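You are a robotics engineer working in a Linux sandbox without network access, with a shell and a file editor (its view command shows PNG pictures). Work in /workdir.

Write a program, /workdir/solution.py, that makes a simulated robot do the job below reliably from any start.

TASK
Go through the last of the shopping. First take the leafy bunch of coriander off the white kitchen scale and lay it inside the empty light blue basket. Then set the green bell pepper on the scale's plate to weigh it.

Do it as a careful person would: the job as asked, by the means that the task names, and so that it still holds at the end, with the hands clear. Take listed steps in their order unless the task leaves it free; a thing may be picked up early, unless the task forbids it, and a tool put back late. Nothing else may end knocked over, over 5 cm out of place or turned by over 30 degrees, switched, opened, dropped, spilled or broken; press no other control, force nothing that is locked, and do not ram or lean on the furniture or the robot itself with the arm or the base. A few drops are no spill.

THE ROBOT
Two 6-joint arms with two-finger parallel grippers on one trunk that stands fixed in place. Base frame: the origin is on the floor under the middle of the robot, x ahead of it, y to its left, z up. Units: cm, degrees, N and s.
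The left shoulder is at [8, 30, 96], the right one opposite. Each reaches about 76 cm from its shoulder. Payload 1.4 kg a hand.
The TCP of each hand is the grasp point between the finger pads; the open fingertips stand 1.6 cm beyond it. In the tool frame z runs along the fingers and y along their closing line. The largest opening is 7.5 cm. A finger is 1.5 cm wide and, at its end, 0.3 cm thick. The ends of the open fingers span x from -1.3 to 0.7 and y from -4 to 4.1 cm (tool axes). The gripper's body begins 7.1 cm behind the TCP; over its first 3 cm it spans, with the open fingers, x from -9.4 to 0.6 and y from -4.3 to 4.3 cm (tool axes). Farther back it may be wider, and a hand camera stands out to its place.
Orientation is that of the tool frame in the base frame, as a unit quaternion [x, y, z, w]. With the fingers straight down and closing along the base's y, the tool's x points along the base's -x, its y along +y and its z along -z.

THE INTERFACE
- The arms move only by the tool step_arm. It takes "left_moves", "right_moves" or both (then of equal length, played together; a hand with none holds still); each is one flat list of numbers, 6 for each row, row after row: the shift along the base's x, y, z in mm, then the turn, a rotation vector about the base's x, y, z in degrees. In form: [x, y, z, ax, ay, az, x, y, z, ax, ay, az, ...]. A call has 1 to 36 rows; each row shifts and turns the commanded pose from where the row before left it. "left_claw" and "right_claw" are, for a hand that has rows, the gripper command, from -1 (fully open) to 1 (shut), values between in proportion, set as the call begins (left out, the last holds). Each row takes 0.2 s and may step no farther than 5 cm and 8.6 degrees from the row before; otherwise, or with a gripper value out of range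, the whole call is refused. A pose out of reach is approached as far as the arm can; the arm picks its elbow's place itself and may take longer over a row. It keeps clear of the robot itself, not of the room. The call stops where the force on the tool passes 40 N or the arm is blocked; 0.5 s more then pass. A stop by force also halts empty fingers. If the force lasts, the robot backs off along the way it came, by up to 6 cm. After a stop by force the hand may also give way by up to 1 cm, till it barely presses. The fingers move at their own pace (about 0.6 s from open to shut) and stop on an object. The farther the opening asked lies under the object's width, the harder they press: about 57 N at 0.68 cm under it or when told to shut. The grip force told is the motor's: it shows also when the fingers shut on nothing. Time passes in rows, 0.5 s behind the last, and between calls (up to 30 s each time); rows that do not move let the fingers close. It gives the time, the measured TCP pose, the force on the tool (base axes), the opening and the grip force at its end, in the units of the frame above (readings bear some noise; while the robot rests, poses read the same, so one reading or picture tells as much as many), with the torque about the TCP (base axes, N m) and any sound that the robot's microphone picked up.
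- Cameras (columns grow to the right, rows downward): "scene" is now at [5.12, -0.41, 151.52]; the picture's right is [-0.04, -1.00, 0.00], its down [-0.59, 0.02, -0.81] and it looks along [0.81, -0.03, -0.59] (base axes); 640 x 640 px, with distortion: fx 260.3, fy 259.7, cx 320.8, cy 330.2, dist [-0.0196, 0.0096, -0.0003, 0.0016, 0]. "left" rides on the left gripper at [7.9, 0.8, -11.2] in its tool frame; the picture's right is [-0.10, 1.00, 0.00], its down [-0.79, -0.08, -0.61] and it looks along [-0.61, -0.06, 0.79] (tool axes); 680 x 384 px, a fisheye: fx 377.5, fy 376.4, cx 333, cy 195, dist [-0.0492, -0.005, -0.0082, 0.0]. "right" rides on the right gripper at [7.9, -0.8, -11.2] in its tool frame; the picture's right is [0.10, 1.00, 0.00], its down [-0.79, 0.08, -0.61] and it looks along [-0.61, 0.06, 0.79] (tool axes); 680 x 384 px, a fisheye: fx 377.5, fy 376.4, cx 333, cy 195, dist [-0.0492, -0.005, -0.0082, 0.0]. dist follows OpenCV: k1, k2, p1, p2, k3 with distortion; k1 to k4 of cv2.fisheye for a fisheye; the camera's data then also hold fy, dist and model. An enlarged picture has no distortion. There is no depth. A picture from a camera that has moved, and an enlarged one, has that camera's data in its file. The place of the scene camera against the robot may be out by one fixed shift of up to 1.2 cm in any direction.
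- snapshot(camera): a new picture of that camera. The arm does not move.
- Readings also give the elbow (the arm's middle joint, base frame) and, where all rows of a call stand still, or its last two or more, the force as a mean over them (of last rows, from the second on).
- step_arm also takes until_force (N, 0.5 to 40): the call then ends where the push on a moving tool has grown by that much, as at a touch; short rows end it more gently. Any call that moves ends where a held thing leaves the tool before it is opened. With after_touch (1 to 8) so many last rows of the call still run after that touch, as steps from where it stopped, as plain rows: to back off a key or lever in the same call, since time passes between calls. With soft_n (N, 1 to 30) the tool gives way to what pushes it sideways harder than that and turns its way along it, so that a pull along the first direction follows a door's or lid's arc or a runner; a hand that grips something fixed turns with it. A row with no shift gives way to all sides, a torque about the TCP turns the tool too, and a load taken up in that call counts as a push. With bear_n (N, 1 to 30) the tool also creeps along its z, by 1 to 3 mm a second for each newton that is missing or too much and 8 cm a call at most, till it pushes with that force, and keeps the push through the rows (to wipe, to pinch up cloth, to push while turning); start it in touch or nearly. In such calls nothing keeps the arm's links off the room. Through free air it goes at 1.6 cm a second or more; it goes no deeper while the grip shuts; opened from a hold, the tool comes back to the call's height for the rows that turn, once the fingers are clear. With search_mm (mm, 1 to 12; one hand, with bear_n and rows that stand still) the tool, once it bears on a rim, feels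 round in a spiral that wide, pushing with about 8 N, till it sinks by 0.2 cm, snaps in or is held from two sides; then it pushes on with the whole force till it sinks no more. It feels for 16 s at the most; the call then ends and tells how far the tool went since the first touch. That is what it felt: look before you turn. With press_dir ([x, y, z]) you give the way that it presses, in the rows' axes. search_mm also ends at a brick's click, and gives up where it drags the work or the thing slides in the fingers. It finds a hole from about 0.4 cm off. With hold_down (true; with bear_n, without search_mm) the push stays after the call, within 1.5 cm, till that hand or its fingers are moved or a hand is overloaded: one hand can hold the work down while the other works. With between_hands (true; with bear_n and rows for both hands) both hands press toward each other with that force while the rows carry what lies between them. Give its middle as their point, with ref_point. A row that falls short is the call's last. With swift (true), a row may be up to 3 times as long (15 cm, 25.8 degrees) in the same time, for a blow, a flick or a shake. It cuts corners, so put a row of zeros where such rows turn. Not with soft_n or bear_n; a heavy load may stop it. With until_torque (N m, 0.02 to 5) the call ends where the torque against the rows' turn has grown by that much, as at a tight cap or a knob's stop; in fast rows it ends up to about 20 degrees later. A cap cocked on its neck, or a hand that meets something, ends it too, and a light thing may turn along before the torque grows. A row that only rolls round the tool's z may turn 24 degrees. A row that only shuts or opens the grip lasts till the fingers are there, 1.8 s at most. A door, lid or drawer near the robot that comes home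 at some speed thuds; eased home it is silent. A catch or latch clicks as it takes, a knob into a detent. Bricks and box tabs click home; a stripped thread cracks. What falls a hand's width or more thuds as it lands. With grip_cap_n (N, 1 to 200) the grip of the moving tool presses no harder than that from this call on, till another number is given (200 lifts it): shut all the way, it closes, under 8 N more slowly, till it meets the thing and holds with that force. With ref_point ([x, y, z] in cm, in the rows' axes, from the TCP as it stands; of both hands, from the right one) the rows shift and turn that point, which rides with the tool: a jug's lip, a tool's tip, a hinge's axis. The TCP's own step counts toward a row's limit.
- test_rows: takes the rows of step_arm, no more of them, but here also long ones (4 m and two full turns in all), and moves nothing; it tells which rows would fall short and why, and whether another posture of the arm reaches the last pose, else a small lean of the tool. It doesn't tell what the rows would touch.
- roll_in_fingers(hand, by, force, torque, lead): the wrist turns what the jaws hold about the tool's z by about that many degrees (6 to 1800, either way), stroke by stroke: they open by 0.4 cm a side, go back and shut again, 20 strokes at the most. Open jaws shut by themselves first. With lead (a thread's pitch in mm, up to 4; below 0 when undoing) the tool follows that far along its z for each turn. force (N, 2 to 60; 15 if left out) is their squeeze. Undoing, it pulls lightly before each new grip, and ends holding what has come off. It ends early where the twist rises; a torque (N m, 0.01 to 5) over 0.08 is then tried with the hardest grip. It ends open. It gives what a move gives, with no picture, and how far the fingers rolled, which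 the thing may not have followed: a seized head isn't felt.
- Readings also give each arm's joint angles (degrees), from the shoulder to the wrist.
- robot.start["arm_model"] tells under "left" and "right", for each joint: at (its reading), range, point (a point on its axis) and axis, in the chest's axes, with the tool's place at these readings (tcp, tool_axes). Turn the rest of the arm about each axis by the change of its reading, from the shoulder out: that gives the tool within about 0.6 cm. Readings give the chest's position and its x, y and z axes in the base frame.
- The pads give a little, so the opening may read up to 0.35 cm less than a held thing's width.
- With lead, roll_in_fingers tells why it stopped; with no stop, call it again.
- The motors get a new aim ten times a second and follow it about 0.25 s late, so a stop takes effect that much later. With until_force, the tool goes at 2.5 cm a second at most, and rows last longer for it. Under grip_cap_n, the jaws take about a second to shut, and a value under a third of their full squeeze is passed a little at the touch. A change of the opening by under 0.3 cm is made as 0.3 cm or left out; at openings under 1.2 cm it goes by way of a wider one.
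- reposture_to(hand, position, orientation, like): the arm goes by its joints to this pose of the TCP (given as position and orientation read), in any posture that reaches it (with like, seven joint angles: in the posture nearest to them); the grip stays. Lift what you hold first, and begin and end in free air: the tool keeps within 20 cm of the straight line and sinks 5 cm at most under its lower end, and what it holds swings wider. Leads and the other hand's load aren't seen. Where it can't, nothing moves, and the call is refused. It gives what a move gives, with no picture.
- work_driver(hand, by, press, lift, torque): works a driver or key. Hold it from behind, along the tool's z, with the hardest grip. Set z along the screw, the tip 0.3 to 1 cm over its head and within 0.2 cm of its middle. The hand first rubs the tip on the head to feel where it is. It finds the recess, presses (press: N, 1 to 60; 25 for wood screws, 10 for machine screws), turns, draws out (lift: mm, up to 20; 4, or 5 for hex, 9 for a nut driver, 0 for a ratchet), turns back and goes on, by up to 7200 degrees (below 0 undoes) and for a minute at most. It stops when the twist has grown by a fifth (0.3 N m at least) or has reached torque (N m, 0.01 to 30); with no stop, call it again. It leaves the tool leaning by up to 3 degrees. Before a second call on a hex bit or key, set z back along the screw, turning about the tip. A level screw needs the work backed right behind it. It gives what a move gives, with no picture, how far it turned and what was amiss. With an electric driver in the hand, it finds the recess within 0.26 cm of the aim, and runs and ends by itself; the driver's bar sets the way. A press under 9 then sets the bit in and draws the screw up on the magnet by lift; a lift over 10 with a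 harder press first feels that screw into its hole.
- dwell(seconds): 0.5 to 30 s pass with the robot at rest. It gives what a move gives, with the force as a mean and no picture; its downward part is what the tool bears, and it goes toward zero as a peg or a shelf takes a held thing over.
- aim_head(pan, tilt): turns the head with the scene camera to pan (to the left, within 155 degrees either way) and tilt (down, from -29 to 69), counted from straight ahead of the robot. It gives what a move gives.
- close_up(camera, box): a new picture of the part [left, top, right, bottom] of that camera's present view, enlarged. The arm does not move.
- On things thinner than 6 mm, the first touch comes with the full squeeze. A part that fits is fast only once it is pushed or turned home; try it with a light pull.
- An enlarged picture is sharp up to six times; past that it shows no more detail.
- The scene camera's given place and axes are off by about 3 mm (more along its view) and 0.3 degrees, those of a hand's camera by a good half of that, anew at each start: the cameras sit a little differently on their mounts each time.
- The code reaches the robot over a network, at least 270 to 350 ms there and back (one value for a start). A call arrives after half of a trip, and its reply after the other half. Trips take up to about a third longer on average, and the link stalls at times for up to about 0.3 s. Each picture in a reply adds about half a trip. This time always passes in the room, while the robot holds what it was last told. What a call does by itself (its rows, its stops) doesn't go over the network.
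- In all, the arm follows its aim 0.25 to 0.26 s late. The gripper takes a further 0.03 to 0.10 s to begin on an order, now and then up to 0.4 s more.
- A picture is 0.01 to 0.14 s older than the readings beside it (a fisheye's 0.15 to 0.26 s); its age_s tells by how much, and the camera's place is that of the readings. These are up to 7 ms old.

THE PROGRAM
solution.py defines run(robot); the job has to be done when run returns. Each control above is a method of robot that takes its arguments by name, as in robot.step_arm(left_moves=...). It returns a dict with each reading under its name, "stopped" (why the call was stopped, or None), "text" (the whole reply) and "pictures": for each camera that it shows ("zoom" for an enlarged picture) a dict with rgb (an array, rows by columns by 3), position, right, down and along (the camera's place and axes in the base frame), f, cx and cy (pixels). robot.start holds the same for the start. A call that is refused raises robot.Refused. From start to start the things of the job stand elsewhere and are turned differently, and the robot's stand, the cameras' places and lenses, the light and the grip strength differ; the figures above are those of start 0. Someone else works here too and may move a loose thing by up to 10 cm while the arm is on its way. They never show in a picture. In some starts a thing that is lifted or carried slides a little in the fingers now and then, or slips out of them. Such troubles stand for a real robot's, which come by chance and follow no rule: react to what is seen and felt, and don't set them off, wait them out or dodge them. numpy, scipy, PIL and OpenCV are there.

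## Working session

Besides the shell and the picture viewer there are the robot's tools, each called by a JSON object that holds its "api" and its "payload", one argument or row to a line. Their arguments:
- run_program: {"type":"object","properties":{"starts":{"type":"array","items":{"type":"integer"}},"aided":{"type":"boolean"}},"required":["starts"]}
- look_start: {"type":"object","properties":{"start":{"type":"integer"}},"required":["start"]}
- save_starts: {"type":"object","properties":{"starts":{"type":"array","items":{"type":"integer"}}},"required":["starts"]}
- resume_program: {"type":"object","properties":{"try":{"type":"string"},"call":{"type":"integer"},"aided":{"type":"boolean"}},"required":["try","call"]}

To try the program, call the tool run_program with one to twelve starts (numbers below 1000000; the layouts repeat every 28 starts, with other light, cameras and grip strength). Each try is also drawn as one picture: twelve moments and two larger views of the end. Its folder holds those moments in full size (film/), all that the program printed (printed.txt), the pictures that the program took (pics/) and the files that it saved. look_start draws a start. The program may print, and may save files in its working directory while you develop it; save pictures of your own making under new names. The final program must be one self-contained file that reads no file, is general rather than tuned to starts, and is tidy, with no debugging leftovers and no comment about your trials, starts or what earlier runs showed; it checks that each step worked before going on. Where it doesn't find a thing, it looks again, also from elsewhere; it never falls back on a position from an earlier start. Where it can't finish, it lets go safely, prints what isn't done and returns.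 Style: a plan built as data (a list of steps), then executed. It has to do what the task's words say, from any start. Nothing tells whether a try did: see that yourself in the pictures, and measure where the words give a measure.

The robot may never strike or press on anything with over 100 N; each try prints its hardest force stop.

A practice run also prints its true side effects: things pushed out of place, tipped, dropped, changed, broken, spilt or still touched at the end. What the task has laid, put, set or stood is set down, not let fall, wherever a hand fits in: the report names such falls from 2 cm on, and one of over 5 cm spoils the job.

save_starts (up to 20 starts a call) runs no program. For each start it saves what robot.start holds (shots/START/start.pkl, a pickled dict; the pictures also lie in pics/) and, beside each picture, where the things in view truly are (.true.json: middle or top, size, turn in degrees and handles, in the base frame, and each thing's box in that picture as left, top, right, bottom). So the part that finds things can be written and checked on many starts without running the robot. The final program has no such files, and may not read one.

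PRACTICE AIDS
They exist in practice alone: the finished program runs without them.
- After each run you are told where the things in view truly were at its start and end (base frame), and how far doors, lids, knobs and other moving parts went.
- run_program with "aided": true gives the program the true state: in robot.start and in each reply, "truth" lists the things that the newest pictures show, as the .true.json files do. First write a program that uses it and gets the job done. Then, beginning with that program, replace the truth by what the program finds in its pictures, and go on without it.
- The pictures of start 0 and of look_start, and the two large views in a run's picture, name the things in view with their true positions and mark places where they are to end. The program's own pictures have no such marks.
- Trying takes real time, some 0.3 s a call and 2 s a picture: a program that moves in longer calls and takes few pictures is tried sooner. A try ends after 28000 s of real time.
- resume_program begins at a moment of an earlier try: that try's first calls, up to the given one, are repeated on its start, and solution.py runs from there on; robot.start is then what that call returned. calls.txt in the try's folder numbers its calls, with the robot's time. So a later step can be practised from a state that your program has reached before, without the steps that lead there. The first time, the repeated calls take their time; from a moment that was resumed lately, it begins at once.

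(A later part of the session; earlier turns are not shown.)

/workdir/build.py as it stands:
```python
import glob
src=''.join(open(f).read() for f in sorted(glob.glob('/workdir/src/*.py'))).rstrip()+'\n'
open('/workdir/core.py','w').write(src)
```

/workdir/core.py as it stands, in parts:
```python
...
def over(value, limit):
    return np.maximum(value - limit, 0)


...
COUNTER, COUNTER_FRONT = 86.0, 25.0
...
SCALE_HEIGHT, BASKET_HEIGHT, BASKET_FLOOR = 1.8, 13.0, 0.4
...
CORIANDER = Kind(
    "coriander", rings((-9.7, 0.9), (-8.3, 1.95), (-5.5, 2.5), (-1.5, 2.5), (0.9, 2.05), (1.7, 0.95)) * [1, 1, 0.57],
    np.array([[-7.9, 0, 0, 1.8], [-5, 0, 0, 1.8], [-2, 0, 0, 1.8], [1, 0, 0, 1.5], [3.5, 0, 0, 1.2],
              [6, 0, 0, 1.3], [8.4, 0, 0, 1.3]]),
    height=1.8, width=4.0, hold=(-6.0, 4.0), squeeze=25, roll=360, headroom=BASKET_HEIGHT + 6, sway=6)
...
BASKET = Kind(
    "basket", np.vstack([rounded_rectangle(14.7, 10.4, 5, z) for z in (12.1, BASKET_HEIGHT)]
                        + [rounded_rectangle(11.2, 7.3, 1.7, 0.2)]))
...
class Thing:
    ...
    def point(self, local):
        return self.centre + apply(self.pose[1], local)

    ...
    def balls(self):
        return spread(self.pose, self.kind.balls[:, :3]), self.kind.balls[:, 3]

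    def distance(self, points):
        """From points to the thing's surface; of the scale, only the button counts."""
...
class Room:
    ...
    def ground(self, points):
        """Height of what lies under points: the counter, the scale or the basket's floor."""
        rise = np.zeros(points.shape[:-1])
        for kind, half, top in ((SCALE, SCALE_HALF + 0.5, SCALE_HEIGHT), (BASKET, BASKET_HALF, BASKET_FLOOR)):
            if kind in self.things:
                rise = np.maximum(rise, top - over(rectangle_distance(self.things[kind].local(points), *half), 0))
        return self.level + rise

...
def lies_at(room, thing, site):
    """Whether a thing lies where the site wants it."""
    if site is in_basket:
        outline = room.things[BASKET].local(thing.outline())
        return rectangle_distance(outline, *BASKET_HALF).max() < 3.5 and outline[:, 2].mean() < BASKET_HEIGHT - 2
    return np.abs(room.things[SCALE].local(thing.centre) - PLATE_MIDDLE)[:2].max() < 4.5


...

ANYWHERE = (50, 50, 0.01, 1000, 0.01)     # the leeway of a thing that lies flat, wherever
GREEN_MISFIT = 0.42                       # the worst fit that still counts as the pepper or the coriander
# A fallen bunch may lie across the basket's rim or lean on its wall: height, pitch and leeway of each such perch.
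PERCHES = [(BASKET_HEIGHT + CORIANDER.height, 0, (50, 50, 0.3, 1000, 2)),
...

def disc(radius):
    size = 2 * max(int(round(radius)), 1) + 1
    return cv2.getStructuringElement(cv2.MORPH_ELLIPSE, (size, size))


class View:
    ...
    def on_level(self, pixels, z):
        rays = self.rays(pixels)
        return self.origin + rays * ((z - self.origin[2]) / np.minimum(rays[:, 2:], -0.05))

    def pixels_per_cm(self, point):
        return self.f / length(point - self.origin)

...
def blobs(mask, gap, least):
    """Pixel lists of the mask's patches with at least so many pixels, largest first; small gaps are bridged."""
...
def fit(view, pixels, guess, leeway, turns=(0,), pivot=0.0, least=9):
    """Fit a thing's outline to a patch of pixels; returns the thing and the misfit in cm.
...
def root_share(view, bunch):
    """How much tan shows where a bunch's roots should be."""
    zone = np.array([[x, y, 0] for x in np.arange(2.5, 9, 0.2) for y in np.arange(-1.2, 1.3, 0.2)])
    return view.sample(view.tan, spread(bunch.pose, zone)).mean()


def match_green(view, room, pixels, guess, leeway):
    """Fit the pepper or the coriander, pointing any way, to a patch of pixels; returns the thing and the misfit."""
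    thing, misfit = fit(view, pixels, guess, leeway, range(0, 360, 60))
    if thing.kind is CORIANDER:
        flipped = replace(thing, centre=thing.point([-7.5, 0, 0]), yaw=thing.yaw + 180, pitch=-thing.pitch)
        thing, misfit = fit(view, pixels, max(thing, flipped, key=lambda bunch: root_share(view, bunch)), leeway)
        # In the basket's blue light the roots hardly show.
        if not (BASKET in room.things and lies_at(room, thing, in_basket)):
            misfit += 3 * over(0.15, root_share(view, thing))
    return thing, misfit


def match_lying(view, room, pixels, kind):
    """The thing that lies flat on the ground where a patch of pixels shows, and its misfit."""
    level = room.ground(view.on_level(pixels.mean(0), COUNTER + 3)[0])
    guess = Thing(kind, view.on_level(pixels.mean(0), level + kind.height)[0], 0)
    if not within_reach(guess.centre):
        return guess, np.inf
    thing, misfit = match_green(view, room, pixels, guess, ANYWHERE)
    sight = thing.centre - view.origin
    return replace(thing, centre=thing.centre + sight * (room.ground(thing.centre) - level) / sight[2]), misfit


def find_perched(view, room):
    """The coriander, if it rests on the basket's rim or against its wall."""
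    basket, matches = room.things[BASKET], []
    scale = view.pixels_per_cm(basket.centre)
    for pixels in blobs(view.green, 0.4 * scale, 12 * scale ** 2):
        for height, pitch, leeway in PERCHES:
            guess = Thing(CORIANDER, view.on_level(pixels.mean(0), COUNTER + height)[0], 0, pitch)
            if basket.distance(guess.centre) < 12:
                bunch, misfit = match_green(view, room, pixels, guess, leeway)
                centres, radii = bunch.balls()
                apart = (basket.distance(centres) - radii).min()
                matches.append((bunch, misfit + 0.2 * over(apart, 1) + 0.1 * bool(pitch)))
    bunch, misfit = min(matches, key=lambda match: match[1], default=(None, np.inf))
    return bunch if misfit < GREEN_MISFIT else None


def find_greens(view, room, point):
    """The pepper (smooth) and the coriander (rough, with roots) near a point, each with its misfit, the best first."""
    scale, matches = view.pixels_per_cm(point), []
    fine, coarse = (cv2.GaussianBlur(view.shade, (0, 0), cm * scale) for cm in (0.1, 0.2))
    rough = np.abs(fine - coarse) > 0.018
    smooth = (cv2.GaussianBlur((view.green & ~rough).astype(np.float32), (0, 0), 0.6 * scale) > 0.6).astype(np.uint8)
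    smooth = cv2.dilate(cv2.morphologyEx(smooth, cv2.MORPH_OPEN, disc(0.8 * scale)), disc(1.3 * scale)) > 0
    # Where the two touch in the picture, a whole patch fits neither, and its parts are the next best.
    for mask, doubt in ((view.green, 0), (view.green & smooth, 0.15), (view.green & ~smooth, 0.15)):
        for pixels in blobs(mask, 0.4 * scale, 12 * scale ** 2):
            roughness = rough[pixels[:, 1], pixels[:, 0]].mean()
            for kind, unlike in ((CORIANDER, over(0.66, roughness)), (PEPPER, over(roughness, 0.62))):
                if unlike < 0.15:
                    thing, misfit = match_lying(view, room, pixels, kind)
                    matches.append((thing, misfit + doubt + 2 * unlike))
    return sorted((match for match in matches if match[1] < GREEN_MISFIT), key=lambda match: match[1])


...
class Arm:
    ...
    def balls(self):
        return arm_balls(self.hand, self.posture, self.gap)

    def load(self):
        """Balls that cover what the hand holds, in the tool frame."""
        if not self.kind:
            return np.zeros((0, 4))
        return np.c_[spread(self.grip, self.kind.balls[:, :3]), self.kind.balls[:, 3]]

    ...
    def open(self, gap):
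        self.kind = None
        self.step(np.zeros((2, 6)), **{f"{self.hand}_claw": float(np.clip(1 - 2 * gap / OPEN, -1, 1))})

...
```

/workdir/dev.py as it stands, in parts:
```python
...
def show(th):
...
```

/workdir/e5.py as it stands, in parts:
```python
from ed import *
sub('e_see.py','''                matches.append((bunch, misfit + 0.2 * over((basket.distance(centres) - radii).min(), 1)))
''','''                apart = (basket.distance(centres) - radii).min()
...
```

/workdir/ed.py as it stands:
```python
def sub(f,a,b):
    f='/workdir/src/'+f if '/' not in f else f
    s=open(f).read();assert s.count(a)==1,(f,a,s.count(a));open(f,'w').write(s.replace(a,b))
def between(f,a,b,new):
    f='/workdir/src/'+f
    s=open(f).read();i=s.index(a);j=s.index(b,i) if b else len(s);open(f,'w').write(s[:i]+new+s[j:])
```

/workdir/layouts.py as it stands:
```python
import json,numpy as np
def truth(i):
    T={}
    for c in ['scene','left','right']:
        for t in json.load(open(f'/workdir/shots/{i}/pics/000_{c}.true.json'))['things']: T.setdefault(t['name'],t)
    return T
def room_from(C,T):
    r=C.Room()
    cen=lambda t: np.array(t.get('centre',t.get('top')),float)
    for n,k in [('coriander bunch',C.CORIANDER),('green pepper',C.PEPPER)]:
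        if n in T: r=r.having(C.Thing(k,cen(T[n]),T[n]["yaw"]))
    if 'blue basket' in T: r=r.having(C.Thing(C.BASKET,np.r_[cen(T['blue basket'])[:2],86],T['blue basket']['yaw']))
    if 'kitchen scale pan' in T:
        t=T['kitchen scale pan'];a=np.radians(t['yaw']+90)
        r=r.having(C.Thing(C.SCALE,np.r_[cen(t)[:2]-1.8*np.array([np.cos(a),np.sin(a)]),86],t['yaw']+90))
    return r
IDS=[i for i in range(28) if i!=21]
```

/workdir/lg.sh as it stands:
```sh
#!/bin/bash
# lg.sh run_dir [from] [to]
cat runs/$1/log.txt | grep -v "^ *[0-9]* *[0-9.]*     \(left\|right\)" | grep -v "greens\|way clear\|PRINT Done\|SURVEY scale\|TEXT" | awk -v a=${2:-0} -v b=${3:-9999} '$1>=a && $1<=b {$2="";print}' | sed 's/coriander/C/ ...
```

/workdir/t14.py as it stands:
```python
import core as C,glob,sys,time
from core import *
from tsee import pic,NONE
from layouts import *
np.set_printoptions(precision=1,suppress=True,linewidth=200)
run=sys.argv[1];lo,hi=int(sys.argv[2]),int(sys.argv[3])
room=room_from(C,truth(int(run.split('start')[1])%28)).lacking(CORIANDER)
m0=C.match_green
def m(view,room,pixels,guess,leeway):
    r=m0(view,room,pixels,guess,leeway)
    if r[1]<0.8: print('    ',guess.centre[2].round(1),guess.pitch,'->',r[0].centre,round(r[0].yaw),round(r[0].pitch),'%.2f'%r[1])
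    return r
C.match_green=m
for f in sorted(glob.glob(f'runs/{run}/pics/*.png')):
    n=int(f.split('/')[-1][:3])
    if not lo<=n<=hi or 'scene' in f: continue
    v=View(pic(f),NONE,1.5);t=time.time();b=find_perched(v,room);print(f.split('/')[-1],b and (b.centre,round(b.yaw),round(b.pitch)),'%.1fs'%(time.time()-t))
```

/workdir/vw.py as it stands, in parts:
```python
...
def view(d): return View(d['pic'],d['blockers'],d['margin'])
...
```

{"api": "run_program", "payload": {
  "starts": [347,364,378,368,380,349],
  "aided": true
}}

```text
start 347: the program ran to its end; ended at 501 s after 226 calls; force stops 0; side effects: none; picture: runs/022_start347/film.png
truly, at the start (base frame, cm): coriander bunch middle [53.3, 5.5, 89.5], turned -90.0 degrees; blue basket top [47.2, -34.0, 86.4], turned -87.0 degrees; green pepper middle [55.1, 21.6, 88.6], turned 140.0 degrees; kitchen scale pan top [53.1, 3.0, 87.8], turned -90.0 degrees; right basket handle middle [47.7, -44.4, 98.6], turned to -0.0 degrees (shut 0.0, open 100.0); blue basket middle [47.2, -34.0, 92.5], turned -87.0 degrees; left basket handle middle [46.7, -23.6, 98.6], turned to -0.0 degrees (shut 0.0, open 100.0); kitchen scale middle [51.3, 3.0, 86.9], turned -90.0 degrees; kitchen scale tare button middle [42.7, -2.5, 87.9], slid to -0.0 (shut 0.0, open 0.2); top left unit drawer middle [53.8, 38.5, 73.5], slid to 0.0 (shut 0.0, open 47.5); measuring jug middle [48.0, 67.0, 93.2], turned 110.0 degrees; green bean middle [67.7, -46.7, 94.5], turned -103.0 degrees; green bean middle [67.7, -44.7, 93.5], turned -107.0 degrees
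truly, at the end (base frame, cm): coriander bunch middle [49.1, -33.1, 88.4], turned -102.0 degrees; blue basket top [46.9, -33.9, 86.4], turned -88.0 degrees; green pepper middle [52.9, 2.9, 90.4], turned 86.0 degrees; kitchen scale pan top [53.1, 3.0, 87.8], turned -90.0 degrees; right basket handle middle [47.4, -44.3, 98.6], turned to -0.0 degrees (shut 0.0, open 100.0); measuring jug middle [48.0, 67.0, 93.2], turned 110.0 degrees; blue basket middle [46.9, -33.9, 92.5], turned -88.0 degrees; left basket handle middle [46.5, -23.5, 98.6], turned to -0.0 degrees (shut 0.0, open 100.0)
truly, parts that move: right basket handle turns from 0 (shut) to 100 (open) degrees: -0 at the start, -0 to -0 on the way, -0 at the end; left basket handle turns from 0 (shut) to 100 (open) degrees: -0 at the start, -0 to -0 on the way, -0 at the end; kitchen scale tare button slides from 0 (shut) to 2 (open) mm: -0 at the start, -0 to -0 on the way, -0 at the end; top left unit drawer slides from 0 (shut) to 475 (open) mm: 0 at the start, 0 to 0 on the way, 0 at the end; second left unit drawer slides from 0 (shut) to 475 (open) mm: 0 at the start, 0 to 0 on the way, 0 at the end; freezer box lid turns from 0 (shut) to 105 (open) degrees: -0 at the start, -0 to -0 on the way, -0 at the end; ceramic hot plate heat dial turns from 210 (shut) to 0 (open) degrees: 210 at the start, 210 to 210 on the way, 210 at the end
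Done: raise the hands out of the head camera's way.
Setback: the coriander is not in the right hand.
Done: lay the coriander in the basket.
Setback: the pepper is not in the left hand.
Done: set the pepper on the scale's plate.

start 364: the program ran to its end; ended at 342 s after 149 calls; force stops 0; side effects: none; picture: runs/022_start364/film.png
truly, at the start (base frame, cm): coriander bunch middle [55.0, -1.6, 89.5], turned -90.0 degrees; green pepper middle [62.7, 29.2, 88.6], turned 37.0 degrees; kitchen scale pan top [54.8, -4.1, 87.8], turned -90.0 degrees; kitchen scale tare button middle [44.4, -9.6, 87.9], slid to -0.0 (shut 0.0, open 0.2); right basket handle middle [55.9, -30.2, 98.6], turned to -0.0 degrees (shut 0.0, open 100.0); top left unit drawer middle [58.8, 43.5, 73.5], slid to 0.0 (shut 0.0, open 47.5); blue basket middle [56.1, -40.6, 92.5], turned 91.0 degrees; kitchen scale middle [53.0, -4.1, 86.9], turned -90.0 degrees; left basket handle middle [56.3, -51.0, 98.6], turned to -0.0 degrees (shut 0.0, open 100.0); second left unit drawer middle [58.8, 43.5, 60.1], slid to 0.0 (shut 0.0, open 47.5); measuring jug middle [53.0, 72.0, 93.2], turned 110.0 degrees; right middle cupboard door middle [38.9, -46.3, 48.5], turned to 0.0 degrees (shut 0.0, open 108.0); green bean middle [72.7, -41.7, 94.5], turned -103.0 degrees; green bean middle [73.2, -42.7, 93.3], turned -99.0 degrees
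truly, at the end (base frame, cm): coriander bunch middle [57.0, -40.0, 88.1], turned 91.0 degrees; blue basket top [56.1, -40.6, 86.4], turned 91.0 degrees; green pepper middle [56.0, -4.2, 90.4], turned -44.0 degrees; kitchen scale pan top [54.8, -4.1, 87.8], turned -90.0 degrees; left basket handle middle [56.3, -51.0, 98.6], turned to -0.0 degrees (shut 0.0, open 100.0); blue basket middle [56.1, -40.6, 92.5], turned 91.0 degrees; right basket handle middle [55.9, -30.2, 98.6], turned to -0.0 degrees (shut 0.0, open 100.0)
truly, parts that move: kitchen scale tare button slides from 0 (shut) to 2 (open) mm: -0 at the start, -0 to -0 on the way, -0 at the end; right basket handle turns from 0 (shut) to 100 (open) degrees: -0 at the start, -0 to -0 on the way, -0 at the end; top left unit drawer slides from 0 (shut) to 475 (open) mm: 0 at the start, 0 to 0 on the way, 0 at the end; left basket handle turns from 0 (shut) to 100 (open) degrees: -0 at the start, -0 to -0 on the way, -0 at the end; second left unit drawer slides from 0 (shut) to 475 (open) mm: 0 at the start, 0 to 0 on the way, 0 at the end; right middle cupboard door turns from 0 (shut) to 108 (open) degrees: 0 at the start, 0 to 0 on the way, 0 at the end; freezer box lid turns from 0 (shut) to 105 (open) degrees: -0 at the start, -0 to -0 on the way, -0 at the end; ceramic hot plate heat dial turns from 210 (shut) to 0 (open) degrees: 210 at the start, 210 to 210 on the way, 210 at the end
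Done: raise the hands out of the head camera's way.
Setback: the coriander is not in the right hand.
Done: lay the coriander in the basket.
Done: set the pepper on the scale's plate.

start 378: the program ran to its end; ended at 298 s after 137 calls; force stops 0; side effects: none; picture: runs/022_start378/film.png
truly, at the start (base frame, cm): coriander bunch middle [50.0, -6.7, 89.5], turned -90.0 degrees; green pepper middle [63.9, 20.7, 88.6], turned -57.0 degrees; kitchen scale pan top [49.8, -9.2, 87.8], turned -90.0 degrees; kitchen scale tare button middle [39.4, -14.7, 87.9], slid to -0.0 (shut 0.0, open 0.2); right basket handle middle [46.0, -36.0, 98.6], turned to -0.0 degrees (shut 0.0, open 100.0); kitchen scale middle [48.0, -9.2, 86.9], turned -90.0 degrees; top left unit drawer middle [53.8, 43.5, 73.5], slid to 0.0 (shut 0.0, open 47.5); blue basket middle [47.3, -46.3, 92.5], turned 97.0 degrees; second left unit drawer middle [53.8, 43.5, 60.1], slid to 0.0 (shut 0.0, open 47.5); left basket handle middle [48.6, -56.6, 98.6], turned to -0.0 degrees (shut 0.0, open 100.0); green bean middle [67.7, -39.7, 93.5], turned -107.0 degrees; green bean middle [67.7, -41.7, 94.5], turned -103.0 degrees; green bean middle [68.2, -42.7, 93.3], turned -99.0 degrees; measuring jug middle [48.0, 72.0, 93.2], turned 110.0 degrees; green bean middle [72.0, -37.4, 91.9], turned -132.0 degrees; left middle cupboard door middle [33.9, -6.7, 48.5], turned to 0.0 degrees (shut 0.0, open 108.0)
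truly, at the end (base frame, cm): coriander bunch middle [49.1, -47.0, 88.1], turned -75.0 degrees; blue basket top [46.9, -46.2, 86.4], turned 96.0 degrees; green pepper middle [51.0, -9.2, 90.4], turned -85.0 degrees; kitchen scale pan top [49.8, -9.2, 87.8], turned -90.0 degrees; left basket handle middle [48.0, -56.6, 98.6], turned to -0.0 degrees (shut 0.0, open 100.0); right basket handle middle [45.7, -35.9, 98.6], turned to -0.0 degrees (shut 0.0, open 100.0); blue basket middle [46.9, -46.2, 92.5], turned 96.0 degrees
truly, parts that move: kitchen scale tare button slides from 0 (shut) to 2 (open) mm: -0 at the start, -0 to -0 on the way, -0 at the end; right basket handle turns from 0 (shut) to 100 (open) degrees: -0 at the start, -0 to -0 on the way, -0 at the end; top left unit drawer slides from 0 (shut) to 475 (open) mm: 0 at the start, 0 to 0 on the way, 0 at the end; second left unit drawer slides from 0 (shut) to 475 (open) mm: 0 at the start, 0 to 0 on the way, 0 at the end; left basket handle turns from 0 (shut) to 100 (open) degrees: -0 at the start, -0 to -0 on the way, -0 at the end; left middle cupboard door turns from 0 (shut) to 108 (open) degrees: 0 at the start, 0 to 0 on the way, 0 at the end; freezer box lid turns from 0 (shut) to 105 (open) degrees: -0 at the start, -0 to -0 on the way, -0 at the end; ceramic hot plate heat dial turns from 210 (shut) to 0 (open) degrees: 210 at the start, 210 to 210 on the way, 210 at the end
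Done: raise the hands out of the head camera's way.
Setback: the right arm fell short of its aim.
Done: lay the coriander in the basket.
Done: set the pepper on the scale's plate.

start 368: the program ran to its end; ended at 362 s after 166 calls; force stops 0; side effects: none; picture: runs/022_start368/film.png
truly, at the start (base frame, cm): coriander bunch middle [55.0, -7.1, 89.5], turned -90.0 degrees; green pepper middle [58.4, 16.9, 88.6], turned 33.0 degrees; kitchen scale pan top [54.8, -9.6, 87.8], turned -90.0 degrees; kitchen scale tare button middle [44.4, -15.1, 87.9], slid to -0.0 (shut 0.0, open 0.2); blue basket middle [51.1, -41.8, 92.5], turned 68.0 degrees; top left unit drawer middle [58.8, 33.5, 73.5], slid to 0.0 (shut 0.0, open 47.5); right basket handle middle [55.0, -32.2, 98.6], turned to -0.0 degrees (shut 0.0, open 100.0); left basket handle middle [47.2, -51.4, 98.6], turned to -0.0 degrees (shut 0.0, open 100.0); kitchen scale middle [53.0, -9.6, 86.9], turned -90.0 degrees; measuring jug middle [53.0, 62.0, 93.2], turned 110.0 degrees; second left unit drawer middle [58.8, 33.5, 60.1], slid to 0.0 (shut 0.0, open 47.5); left middle cupboard door middle [38.9, -16.7, 48.5], turned to 0.0 degrees (shut 0.0, open 108.0); freezer box lid middle [76.7, 54.0, 92.7], turned to -0.0 degrees (shut 0.0, open 105.0); freezer box middle [77.0, 54.0, 88.1], turned -87.0 degrees
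truly, at the end (base frame, cm): coriander bunch middle [47.9, -42.7, 88.2], turned 53.0 degrees; green pepper middle [55.8, -9.5, 90.4], turned -25.0 degrees; kitchen scale pan top [54.8, -9.6, 87.8], turned -90.0 degrees; left basket handle middle [43.3, -50.9, 98.6], turned to -0.0 degrees (shut 0.0, open 100.0); blue basket middle [48.7, -42.0, 92.5], turned 59.0 degrees; measuring jug middle [53.0, 62.0, 93.2], turned 110.0 degrees; right basket handle middle [54.0, -33.1, 98.6], turned to -0.0 degrees (shut 0.0, open 100.0)
truly, parts that move: kitchen scale tare button slides from 0 (shut) to 2 (open) mm: -0 at the start, -0 to -0 on the way, -0 at the end; top left unit drawer slides from 0 (shut) to 475 (open) mm: 0 at the start, 0 to 0 on the way, 0 at the end; right basket handle turns from 0 (shut) to 100 (open) degrees: -0 at the start, -0 to -0 on the way, -0 at the end; left basket handle turns from 0 (shut) to 100 (open) degrees: -0 at the start, -0 to -0 on the way, -0 at the end; second left unit drawer slides from 0 (shut) to 475 (open) mm: 0 at the start, 0 to 0 on the way, 0 at the end; left middle cupboard door turns from 0 (shut) to 108 (open) degrees: 0 at the start, 0 to 0 on the way, 0 at the end; freezer box lid turns from 0 (shut) to 105 (open) degrees: -0 at the start, -0 to -0 on the way, -0 at the end; ceramic hot plate heat dial turns from 210 (shut) to 0 (open) degrees: 210 at the start, 210 to 210 on the way, 210 at the end
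Done: raise the hands out of the head camera's way.
Setback: the coriander is not in the right hand.
Done: lay the coriander in the basket.
Done: set the pepper on the scale's plate.

start 380: the program ran to its end; ended at 1164 s after 458 calls; force stops 0; side effects: none; picture: runs/022_start380/film.png
truly, at the start (base frame, cm): coriander bunch middle [50.0, -0.7, 89.5], turned -90.0 degrees; green pepper middle [59.3, 28.7, 88.6], turned -178.0 degrees; kitchen scale pan top [49.8, -3.2, 87.8], turned -90.0 degrees; kitchen scale tare button middle [39.4, -8.7, 87.9], slid to -0.0 (shut 0.0, open 0.2); kitchen scale middle [48.0, -3.2, 86.9], turned -90.0 degrees; blue basket middle [45.1, -37.7, 92.5], turned -7.0 degrees; top left unit drawer middle [53.8, 38.5, 73.5], slid to 0.0 (shut 0.0, open 47.5); right basket handle middle [55.4, -39.1, 98.6], turned to -0.0 degrees (shut 0.0, open 100.0); left basket handle middle [34.8, -36.3, 98.6], turned to -0.0 degrees (shut 0.0, open 100.0); green bean middle [67.7, -44.7, 93.5], turned -107.0 degrees; green bean middle [73.2, -39.7, 93.3], turned -158.0 degrees; green bean middle [72.0, -42.4, 91.9], turned -132.0 degrees; green bean middle [72.7, -41.4, 93.4], turned -138.0 degrees; second left unit drawer middle [53.8, 38.5, 60.1], slid to 0.0 (shut 0.0, open 47.5); green bean middle [67.7, -46.7, 94.5], turned -103.0 degrees; green bean middle [72.3, -42.9, 93.7], turned -132.0 degrees
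truly, at the end (base frame, cm): coriander bunch middle [48.3, -23.6, 95.1], turned 75.0 degrees; blue basket top [45.1, -37.7, 86.4], turned -8.0 degrees; green pepper middle [59.3, 28.7, 88.6], turned -178.0 degrees; kitchen scale pan top [49.8, -3.2, 87.8], turned -90.0 degrees; left basket handle middle [34.8, -36.4, 98.6], turned to -0.0 degrees (shut 0.0, open 100.0); blue basket middle [45.1, -37.7, 92.5], turned -8.0 degrees; right basket handle middle [55.4, -39.1, 98.6], turned to -0.0 degrees (shut 0.0, open 100.0)
truly, parts that move: kitchen scale tare button slides from 0 (shut) to 2 (open) mm: -0 at the start, -0 to -0 on the way, -0 at the end; top left unit drawer slides from 0 (shut) to 475 (open) mm: 0 at the start, 0 to 0 on the way, 0 at the end; right basket handle turns from 0 (shut) to 100 (open) degrees: -0 at the start, -0 to -0 on the way, -0 at the end; left basket handle turns from 0 (shut) to 100 (open) degrees: -0 at the start, -0 to -0 on the way, -0 at the end; second left unit drawer slides from 0 (shut) to 475 (open) mm: 0 at the start, 0 to 0 on the way, 0 at the end
Done: raise the hands out of the head camera's way.
Setback: the coriander is not in the right hand.
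Setback: the coriander is not in the right hand.
Setback: the coriander is not where it was.
Setback: the coriander is not in the right hand.
Setback: the coriander is not where it was.
Setback: the coriander is not where it was.
Setback: the coriander is not where it was.
Setback: the coriander is not in the right hand.
Stopped: no success in 8 attempts. Not done: lay the coriander in the basket; set the pepper on the scale's plate.

start 349: the program ran to its end; ended at 482 s after 204 calls; force stops 0; side effects: none; picture: runs/022_start349/film.png
truly, at the start (base frame, cm): coriander bunch middle [60.0, 11.7, 89.5], turned -90.0 degrees; blue basket top [64.0, -14.3, 86.4], turned -11.0 degrees; green pepper middle [70.1, 39.7, 88.6], turned 57.0 degrees; kitchen scale pan top [59.8, 9.2, 87.8], turned -90.0 degrees; left basket handle middle [53.8, -12.2, 98.6], turned to -0.0 degrees (shut 0.0, open 100.0); kitchen scale middle [58.0, 9.2, 86.9], turned -90.0 degrees; kitchen scale tare button middle [49.4, 3.7, 87.9], slid to -0.0 (shut 0.0, open 0.2); blue basket middle [64.0, -14.3, 92.5], turned -11.0 degrees; top left unit drawer middle [63.8, 38.5, 73.5], slid to 0.0 (shut 0.0, open 47.5); right basket handle middle [74.2, -16.4, 98.6], turned to -0.0 degrees (shut 0.0, open 100.0); second left unit drawer middle [63.8, 38.5, 60.1], slid to 0.0 (shut 0.0, open 47.5); green bean middle [77.7, -44.7, 93.5], turned -107.0 degrees; measuring jug middle [58.0, 67.0, 93.2], turned 110.0 degrees; green bean middle [77.7, -46.7, 94.5], turned -103.0 degrees; green bean middle [78.2, -47.7, 93.3], turned -99.0 degrees; left middle cupboard door middle [43.9, -11.7, 48.5], turned to 0.0 degrees (shut 0.0, open 108.0)
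truly, at the end (base frame, cm): coriander bunch middle [65.8, -13.2, 88.1], turned 9.0 degrees; blue basket top [64.4, -14.8, 86.4], turned -11.0 degrees; green pepper middle [59.0, 9.8, 90.4], turned 8.0 degrees; measuring jug middle [58.0, 67.0, 93.2], turned 110.0 degrees
truly, parts that move: left basket handle turns from 0 (shut) to 100 (open) degrees: -0 at the start, -0 to -0 on the way, -0 at the end; kitchen scale tare button slides from 0 (shut) to 2 (open) mm: -0 at the start, -0 to -0 on the way, -0 at the end; top left unit drawer slides from 0 (shut) to 475 (open) mm: 0 at the start, 0 to 0 on the way, 0 at the end; right basket handle turns from 0 (shut) to 100 (open) degrees: -0 at the start, -0 to -0 on the way, -0 at the end; second left unit drawer slides from 0 (shut) to 475 (open) mm: 0 at the start, 0 to 0 on the way, 0 at the end; left middle cupboard door turns from 0 (shut) to 108 (open) degrees: 0 at the start, 0 to 0 on the way, 0 at the end; freezer box lid turns from 0 (shut) to 105 (open) degrees: -0 at the start, -0 to -0 on the way, -0 at the end; ceramic hot plate heat dial turns from 210 (shut) to 0 (open) degrees: 210 at the start, 210 to 210 on the way, 210 at the end
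Done: raise the hands out of the head camera's way.
Setback: the coriander is not in the right hand.
Done: lay the coriander in the basket.
Done: set the pepper on the scale's plate.
```

```bash
cd /workdir; W=140 ./lg.sh 022_start380 30 240 | grep -v "SURVEY basket\|SURVEY P\|settled\|glance"; grep "greens \[('cor" runs/022_start380/log.txt | cut -c1-150 | head -6; echo; W=140 ./lg.sh 022_start368 30 125 | grep -v "SURVEY basket\|SURVEY P\|settled\|glance"; echo;  W=140 ./lg.sh 022_start347 36 125 | grep "PERCH\|peer\|GRIP\|MOVED"; python3 vw.py 022_start380 $(grep " peer " runs/022_start380/log.txt | awk '$1>40{print $1}' | head -6)
```

```text
33  held right C [50.89 -0.53 93.99] -85 p1 ERR [0.79 0.27 1.29] 3.0 zs 3.7 m 0.04 along 0.7
35  FAULT place at [47.24 -24.7 104.71] 83.69655181033406
37  PRINT Setback: the C is not in the right hand.
82  PERCHED C [43.91 -21.87 100.72] 132 p3 ERR [-4.39 1.73 5.62] 57.4 zs 19.0
82  GRIP right 180 [-0.6 1.45 4.23 3.67] 3s
88  peer right C [43.81 -21.95 101.56] 128 p3 ERR [-4.49 1.65 6.46] 53.0 zs 19.0 m 0.26
91  peer right C [43.93 -21.46 101.76] 125 p3 ERR [-4.37 2.14 6.66] 50.4 zs 19.0 m 0.33
95  peer right C [43.77 -20.97 101.65] 125 p3 ERR [-4.53 2.63 6.55] 49.5 zs 19.0 m 0.43
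99  PRINT Setback: the C is not in the right hand.
140  PERCHED C [43.89 -21.85 100.73] 132 p2 ERR [-4.41 1.75 5.63] 57.3 zs 19.0
140  GRIP right 0 [-7.65 -3.01 -2.68 1.78] 3s
146  peer right None m 1.50 guess C [43.89 -21.85 100.73] 132 p2 ERR [-4.41 1.75 5.63] 57.3 zs 19.0
146  PRINT Setback: the C is not where it was.
189  PERCHED C [43.76 -21.81 100.88] 132 p3 ERR [-4.54 1.79 5.78] 57.4 zs 19.0
189  GRIP right 180 [-4.68 2.72 5.52 2.84] 23s
195  peer right C [43.97 -22.01 101.63] 128 p3 ERR [-4.33 1.59 6.53] 52.7 zs 19.0 m 0.26
198  peer right C [44.25 -21.65 101.77] 125 p2 ERR [-4.05 1.95 6.67] 50.3 zs 19.0 m 0.34
202  peer right C [44.13 -21.22 101.73] 124 p2 ERR [-4.17 2.38 6.63] 49.3 zs 19.0 m 0.46
206  PRINT Setback: the C is not in the right hand.
 12  25.6 greens [('coriander [50.88 -0.76 89.6 ] 272 p-0 ERR [ 0.88 -0.06  0.1 ] 1.7 zspan 3.7', '0.20'), ('coriander [50.88 -0.76 89.6 ] 272 p-0 ERR
 18  45.5 greens [('coriander [50.38 -0.69 89.6 ] 267 p0 ERR [0.38 0.01 0.1 ] -2.6 zspan 3.7', '0.25'), ('coriander [50.38 -0.69 89.6 ] 267 p0 ERR [0.
349 912.9 greens [('coriander [ 54.38 -25.79  87.8 ] 129 p0 ERR [ 6.08 -2.19 -7.3 ] 54.2 zspan 19.0', '0.39')]

36  held right C [55.74 -7.47 92.45] -88 ERR [0.44 -0.27 0.85] 1.0 zs 3.6 m 0.11 along 1.0
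37  FAULT place at [48.81 -41.31 103.12] 168.66899352368335
39  PRINT Setback: the C is not in the right hand.
43  MOVED blue basket [-2.5 -0.3 -9.]
75  GRIP right 180 [30. -5.19 -8.27 0.95] 22s
81  peer right C [50.63 -41.62 88.48] 210 ERR [0.43 -0.62 0.28] 3.8 zs 5.2 m 0.23
84  peer right C [50.48 -41.61 88.51] 209 ERR [0.28 -0.61 0.31] 3.4 zs 5.2 m 0.24
88  peer right C [50.4 -41.61 88.55] 210 ERR [0.2 -0.61 0.35] 3.6 zs 5.2 m 0.29
96  held right None m 0.82 guess C [49.83 -41.17 90.55] -123 ERR [0.23 -0.07 0.25] 9.5 zs 5.4
96  LAY 2.4 [-0.09 0.22 -0.49 -1.44 -2.72]
96  MEET None 0s
99  held right C [48.98 -41.4 102.94] 89 p1 ERR [-0.42 -0.2 0.24] 3.2 zs 5.4 m 0.10 along 1.1
103  LOAD C [48.47 -40.16 102.74] 88 p3 ERR [-0.93 1.04 0.04] 2.5 zs 5.4 m 0.12 | read C [49.45 -41.4 102.96] 93 p2 ERR [0.05 -0.2 0.26] 7.0
103  LAY 2.3 [-0.04 0.31 -0.43 -1.85 -0.32]
106  touched [48.71 -41.87 89.21]
110  peer right C [47.67 -43.06 88.1] 54 ERR [-0.23 -0.36 -0.1] 1.3 zs 5.2 m 0.19
123  GRIP left 0 [-1.29 -38.09 -5.15 -0.3] 3s

84  PERCHED C [56.22 -23.52 100.81] 154 p1 ERR [0.72 -0.22 0.01] -1.5 zs 5.3
84  GRIP right 180 [-12.01 -3.09 24.32 2.49] 17s
90  peer right C [56.63 -23.35 100.73] 156 p3 ERR [1.13 -0.05 -0.07] -0.3 zs 5.3 m 0.15
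93  peer right C [56.61 -23.48 100.61] 156 p4 ERR [1.11 -0.18 -0.19] -0.1 zs 5.3 m 0.13
98  peer right C [56.61 -23.36 100.66] 156 p4 ERR [1.11 -0.06 -0.14] -0.0 zs 5.3 m 0.15
121  peer right C [49.52 -32.35 88.24] -100 ERR [0.42 0.75 -0.16] 1.7 zs 4.3 m 0.18
```

View /workdir/view/a.png

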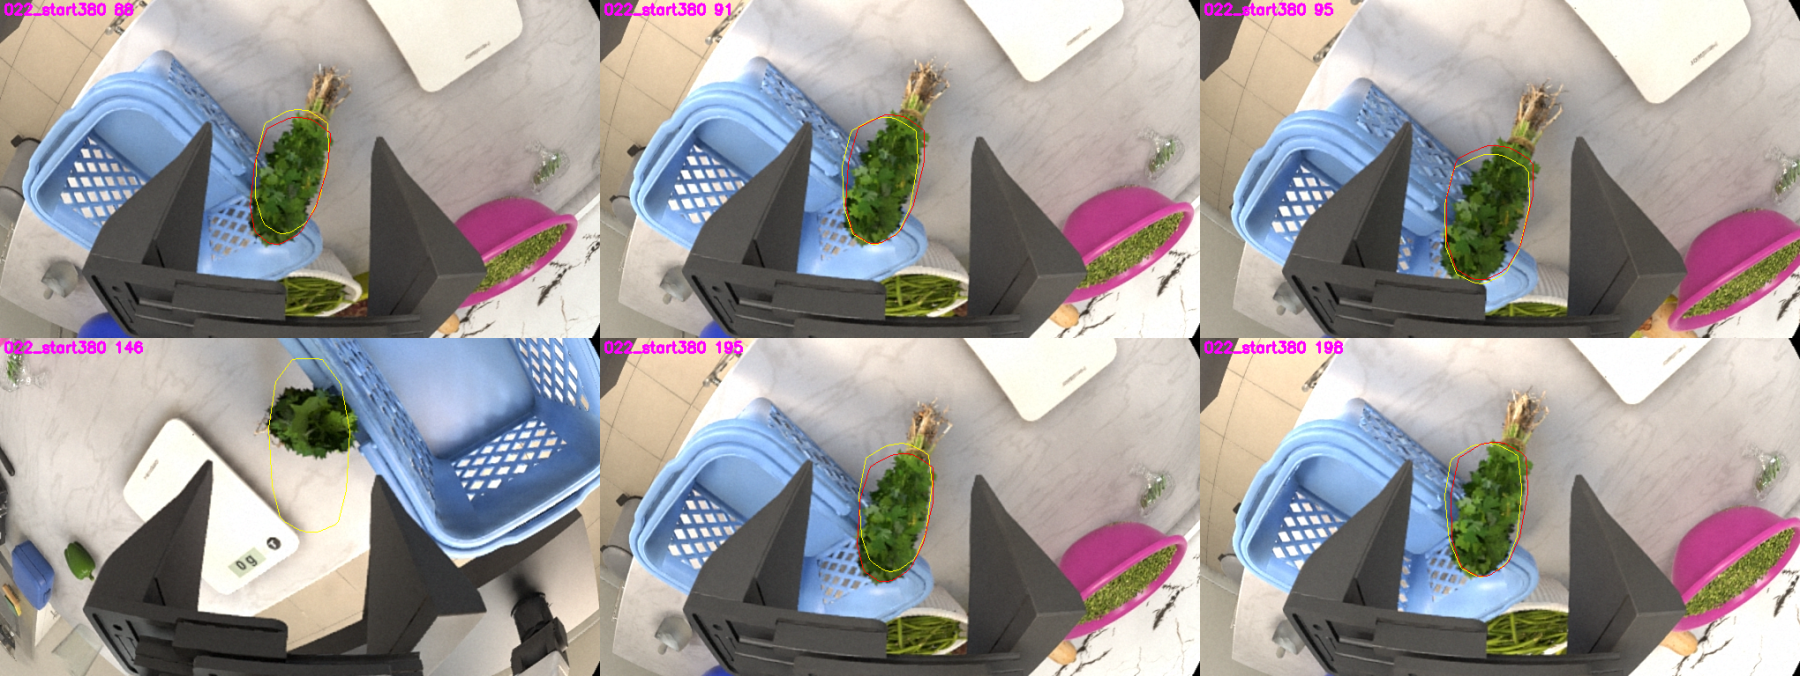

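```bash
cd /workdir && export OMP_NUM_THREADS=1 OPENBLAS_NUM_THREADS=1; cp core.py old/core_022.py; cat > e6.py <<'EOF'
from ed import *
between('e_see.py','# A fallen bunch may','\n\n\ndef disc(','''# A fallen bunch may lie across the basket's rim, or stand on either end and lean on it: the height and pitch of each.
PERCHES = [(BASKET_HEIGHT + CORIANDER.height, 0)] + [(1.4 + 8.2 * abs(np.sin(np.radians(pitch))), pitch)
                                                     for pitch in (-70, -55, -40, 40, 55, 70)]''')
between('e_see.py','def match_green(','def match_lying(','''def match_green(view, room, pixels, guess):
    """Fit the pepper or the coriander, pointing any way, to a patch of pixels; returns the thing and the misfit."""
    thing, misfit = fit(view, pixels, guess, ANYWHERE, range(0, 360, 60))
    if thing.kind is CORIANDER and not guess.pitch:
        flipped = replace(thing, centre=thing.point([-7.5, 0, 0]), yaw=thing.yaw + 180)
        thing, misfit = fit(view, pixels, max(thing, flipped, key=lambda bunch: root_share(view, bunch)), ANYWHERE)
    # In the basket's blue light the roots hardly show.
    if thing.kind is CORIANDER and not (BASKET in room.things and lies_at(room, thing, in_basket)):
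        misfit += 3 * over(0.15, root_share(view, thing))
    return thing, misfit


''')
sub('e_see.py','match_green(view, room, pixels, guess, ANYWHERE)','match_green(view, room, pixels, guess)')
between('e_see.py','def find_perched(','def find_greens(','''def find_perched(view, room):
    """The coriander, if it rests on the basket's rim or leans on it; either half of it has to bear on something."""
    basket, matches = room.things[BASKET], []
    scale = view.pixels_per_cm(basket.centre)
    for pixels in blobs(view.green, 0.4 * scale, 12 * scale ** 2):
        for height, pitch in PERCHES:
            guess = Thing(CORIANDER, view.on_level(pixels.mean(0), COUNTER + height)[0], 0, pitch)
            if basket.distance(guess.centre) < 12:
                bunch, misfit = match_green(view, room, pixels, guess)
                centres, radii = bunch.balls()
                gaps = np.minimum(basket.distance(centres), centres[:, 2] - room.ground(centres)) - radii
                matches.append((bunch, misfit + 0.1 * over(max(gaps[:3].min(), gaps[2:].min()), 1)))
    bunch, misfit = min(matches, key=lambda match: match[1], default=(None, np.inf))
    return bunch if misfit < GREEN_MISFIT else None


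''')
sub('e_see.py','the leeway of a thing that lies flat, wherever','the leeway of a thing of known height and pitch')
sub('/workdir/t14.py','''def m(view,room,pixels,guess,leeway):
    r=m0(view,room,pixels,guess,leeway)''','''def m(view,room,pixels,guess):
    r=m0(view,room,pixels,guess)''')
sub('/workdir/t14.py',"'%.2f'%r[1])","'%.2f'%r[1],'gaps',room.things[BASKET].distance(r[0].balls()[0])-r[0].balls()[1])")
EOF
python3 e6.py && python3 build.py; ls runs/022_start380/pics | grep zoom.png | sed -n 5,22p | tr '\n' ' '; ls runs/022_start347/pics | grep zoom.png | sed -n 5,22p | tr '\n' ' '; grep -n "PERCHED" runs/022_start380/log.txt | head -1; grep -n "^8[0-3] " runs/022_start380/calls.txt
```

```text
056_zoom.png 059_zoom.png 062_zoom.png 064_zoom.png 069_zoom.png 072_zoom.png 076_zoom.png 080_zoom.png 083_zoom.png 104_zoom.png 109_zoom.png 130_zoom.png 132_zoom.png 134_zoom.png 137_zoom.png 141_zoom.png 145_zoom.png 149_zoom.png 056_zoom.png 058_zoom.png 061_zoom.png 065_zoom.png 067_zoom.png 072_zoom.png 074_zoom.png 077_zoom.png 081_zoom.png 083_zoom.png 106_zoom.png 111_zoom.png 135_zoom.png 137_zoom.png 154_zoom.png 156_zoom.png 158_zoom.png 162_zoom.png 73: 82 190.2 PERCHED coriander [ 43.91 -21.87 100.72] 132 p3 ERR [-4.39  1.73  5.62] 57.4 zspan 19.0
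80:80 188.8 s step_arm
81:81 190.2 s aim_head
82:82 190.5 s close_up
83:83 196.9 s step_arm
```

```bash
cd /workdir && export OMP_NUM_THREADS=1 OPENBLAS_NUM_THREADS=1; python3 t14.py 022_start380 104 104;  python3 t14.py 022_start380 109 109 | tail -1; python3 t14.py 022_start347 106 106; python3 t14.py 021_start347 55 55; python3 - <<'EOF'
import pickle
D=pickle.load(open('/workdir/runs/022_start380/data.pkl','rb'))
print([d['truth'].get('coriander bunch') for d in D if d['n']==88])
EOF
```

```text
     100.8 0 -> [ 44.  -22.  100.8] 133 0 0.23 gaps [-0.1  0.6  2.1  4.2  6.   7.4  8.9]
     92.7 -40 -> [ 57.1 -31.4  92.7] -69 -40 0.73 gaps [ 3.7  1.5 -0.7 -1.6 -1.3 -0.8 -1.7]
     92.7 40 -> [ 50.5 -23.8  92.7] 109 40 0.24 gaps [-1.7  0.3  2.9  5.5  7.8  9.6 11.5]
     94.1 55 -> [ 49.5 -23.4  94.1] 90 55 0.26 gaps [-0.3 -0.8  2.1  5.4  7.5  9.1 10.7]
     95.1 70 -> [ 48.5 -23.8  95.1] 72 70 0.63 gaps [1.8 0.2 1.3 4.3 6.1 7.1 8.3]
104_zoom.png (array([ 50.5, -23.8,  92.7]), 109, 40) 2.9s
109_zoom.png None 2.9s
     100.8 0 -> [ 56.3 -23.6 100.8] 155 0 0.17 gaps [4.3 2.  0.2 0.3 0.9 0.5 0.4]
     95.1 -70 -> [ 70.7 -29.8  95.1] -59 -70 0.45 gaps [13.1 13.2 12.4 12.  12.2 12.6 13.5]
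     94.1 -55 -> [ 72.3 -30.4  94.1] -42 -55 0.53 gaps [12.7 13.6 13.7 14.2 14.9 15.4 16.6]
     95.1 70 -> [ 62.9 -25.8  95.1] -1 70 0.46 gaps [ 2.7  1.9  3.2  5.9  8.   9.1 10.3]
106_zoom.png (array([ 56.3, -23.6, 100.8]), 155, 0) 2.7s
     100.8 0 -> [ 55.6 -28.2 100.8] 144 0 0.31 gaps [ 2.7  0.8 -0.1  0.6  2.2  2.8  1.6]
     95.1 -70 -> [ 68.7 -36.2  95.1] -91 -70 0.77 gaps [12.3 11.8 10.6  9.5  9.2  9.2  9.8]
     94.1 -55 -> [ 70.3 -37.   94.1] -67 -55 0.75 gaps [12.1 12.3 12.  11.7 11.8 11.8 12.5]
     94.1 55 -> [ 61.9 -29.5  94.1] 100 55 0.74 gaps [3.2 2.7 3.4 5.  5.4 5.5 5.6]
     95.1 70 -> [ 62.1 -31.   95.1] 9 70 0.40 gaps [2.1 0.9 2.1 5.  6.9 8.  9.1]
055_zoom.png (array([ 55.6, -28.2, 100.8]), 144, 0) 2.1s
[{'name': 'coriander bunch', 'centre': [48.3, -23.6, 95.1], 'size': [19.2, 4.1, 3.4], 'yaw': 75.0, 'tilt': 63, 'foot_top_z': [85.6, 104.6]}]
```

```bash
cd /workdir && export OMP_NUM_THREADS=1 OPENBLAS_NUM_THREADS=1; cat > e7.py <<'EOF'
from ed import *
between('e_see.py','PERCHES = [','\n\n\ndef disc(','''PERCHES = [(BASKET_HEIGHT + CORIANDER.height, 0)] + [(1.4 + 8.2 * np.sin(np.radians(slope)), side * slope)
                                                     for slope in range(30, 71, 8) for side in (-1, 1)]''')
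sub('e_see.py','''                matches.append((bunch, misfit + 0.1 * over(max(gaps[:3].min(), gaps[2:].min()), 1)))
''','''                matches.append((bunch, misfit + 0.1 * over(np.abs([gaps[:3].min(), gaps[2:].min()]).max(), 0.7)))
''')
EOF
python3 e7.py && python3 build.py; python3 t14.py 022_start380 104 104 | tail -1; python3 t14.py 022_start347 106 106 | tail -1; python3 t14.py 021_start347 55 55 | tail -1
cat > faults.json <<'EOF'
{"16": [["place",0,13,19,90]], "0": [["place",19,0,19,0]], "18": [["place",-17,0,19,180]], "26": [["place",-9,0,19,180]], "1": [["stale","pepper","pepper",-7,6,0]], "22": [["drop","coriander",0.5,1]]}
EOF
python3 -c "print([28*14+i for i in (16,0,18,26,1,22)])"
```

```text
104_zoom.png (array([ 49.5, -23.4,  94. ]), 92, 54) 5.2s
106_zoom.png (array([ 56.3, -23.6, 100.8]), 155, 0) 3.6s
055_zoom.png (array([ 55.6, -28.2, 100.8]), 144, 0) 5.2s
[408, 392, 410, 418, 393, 414]
```

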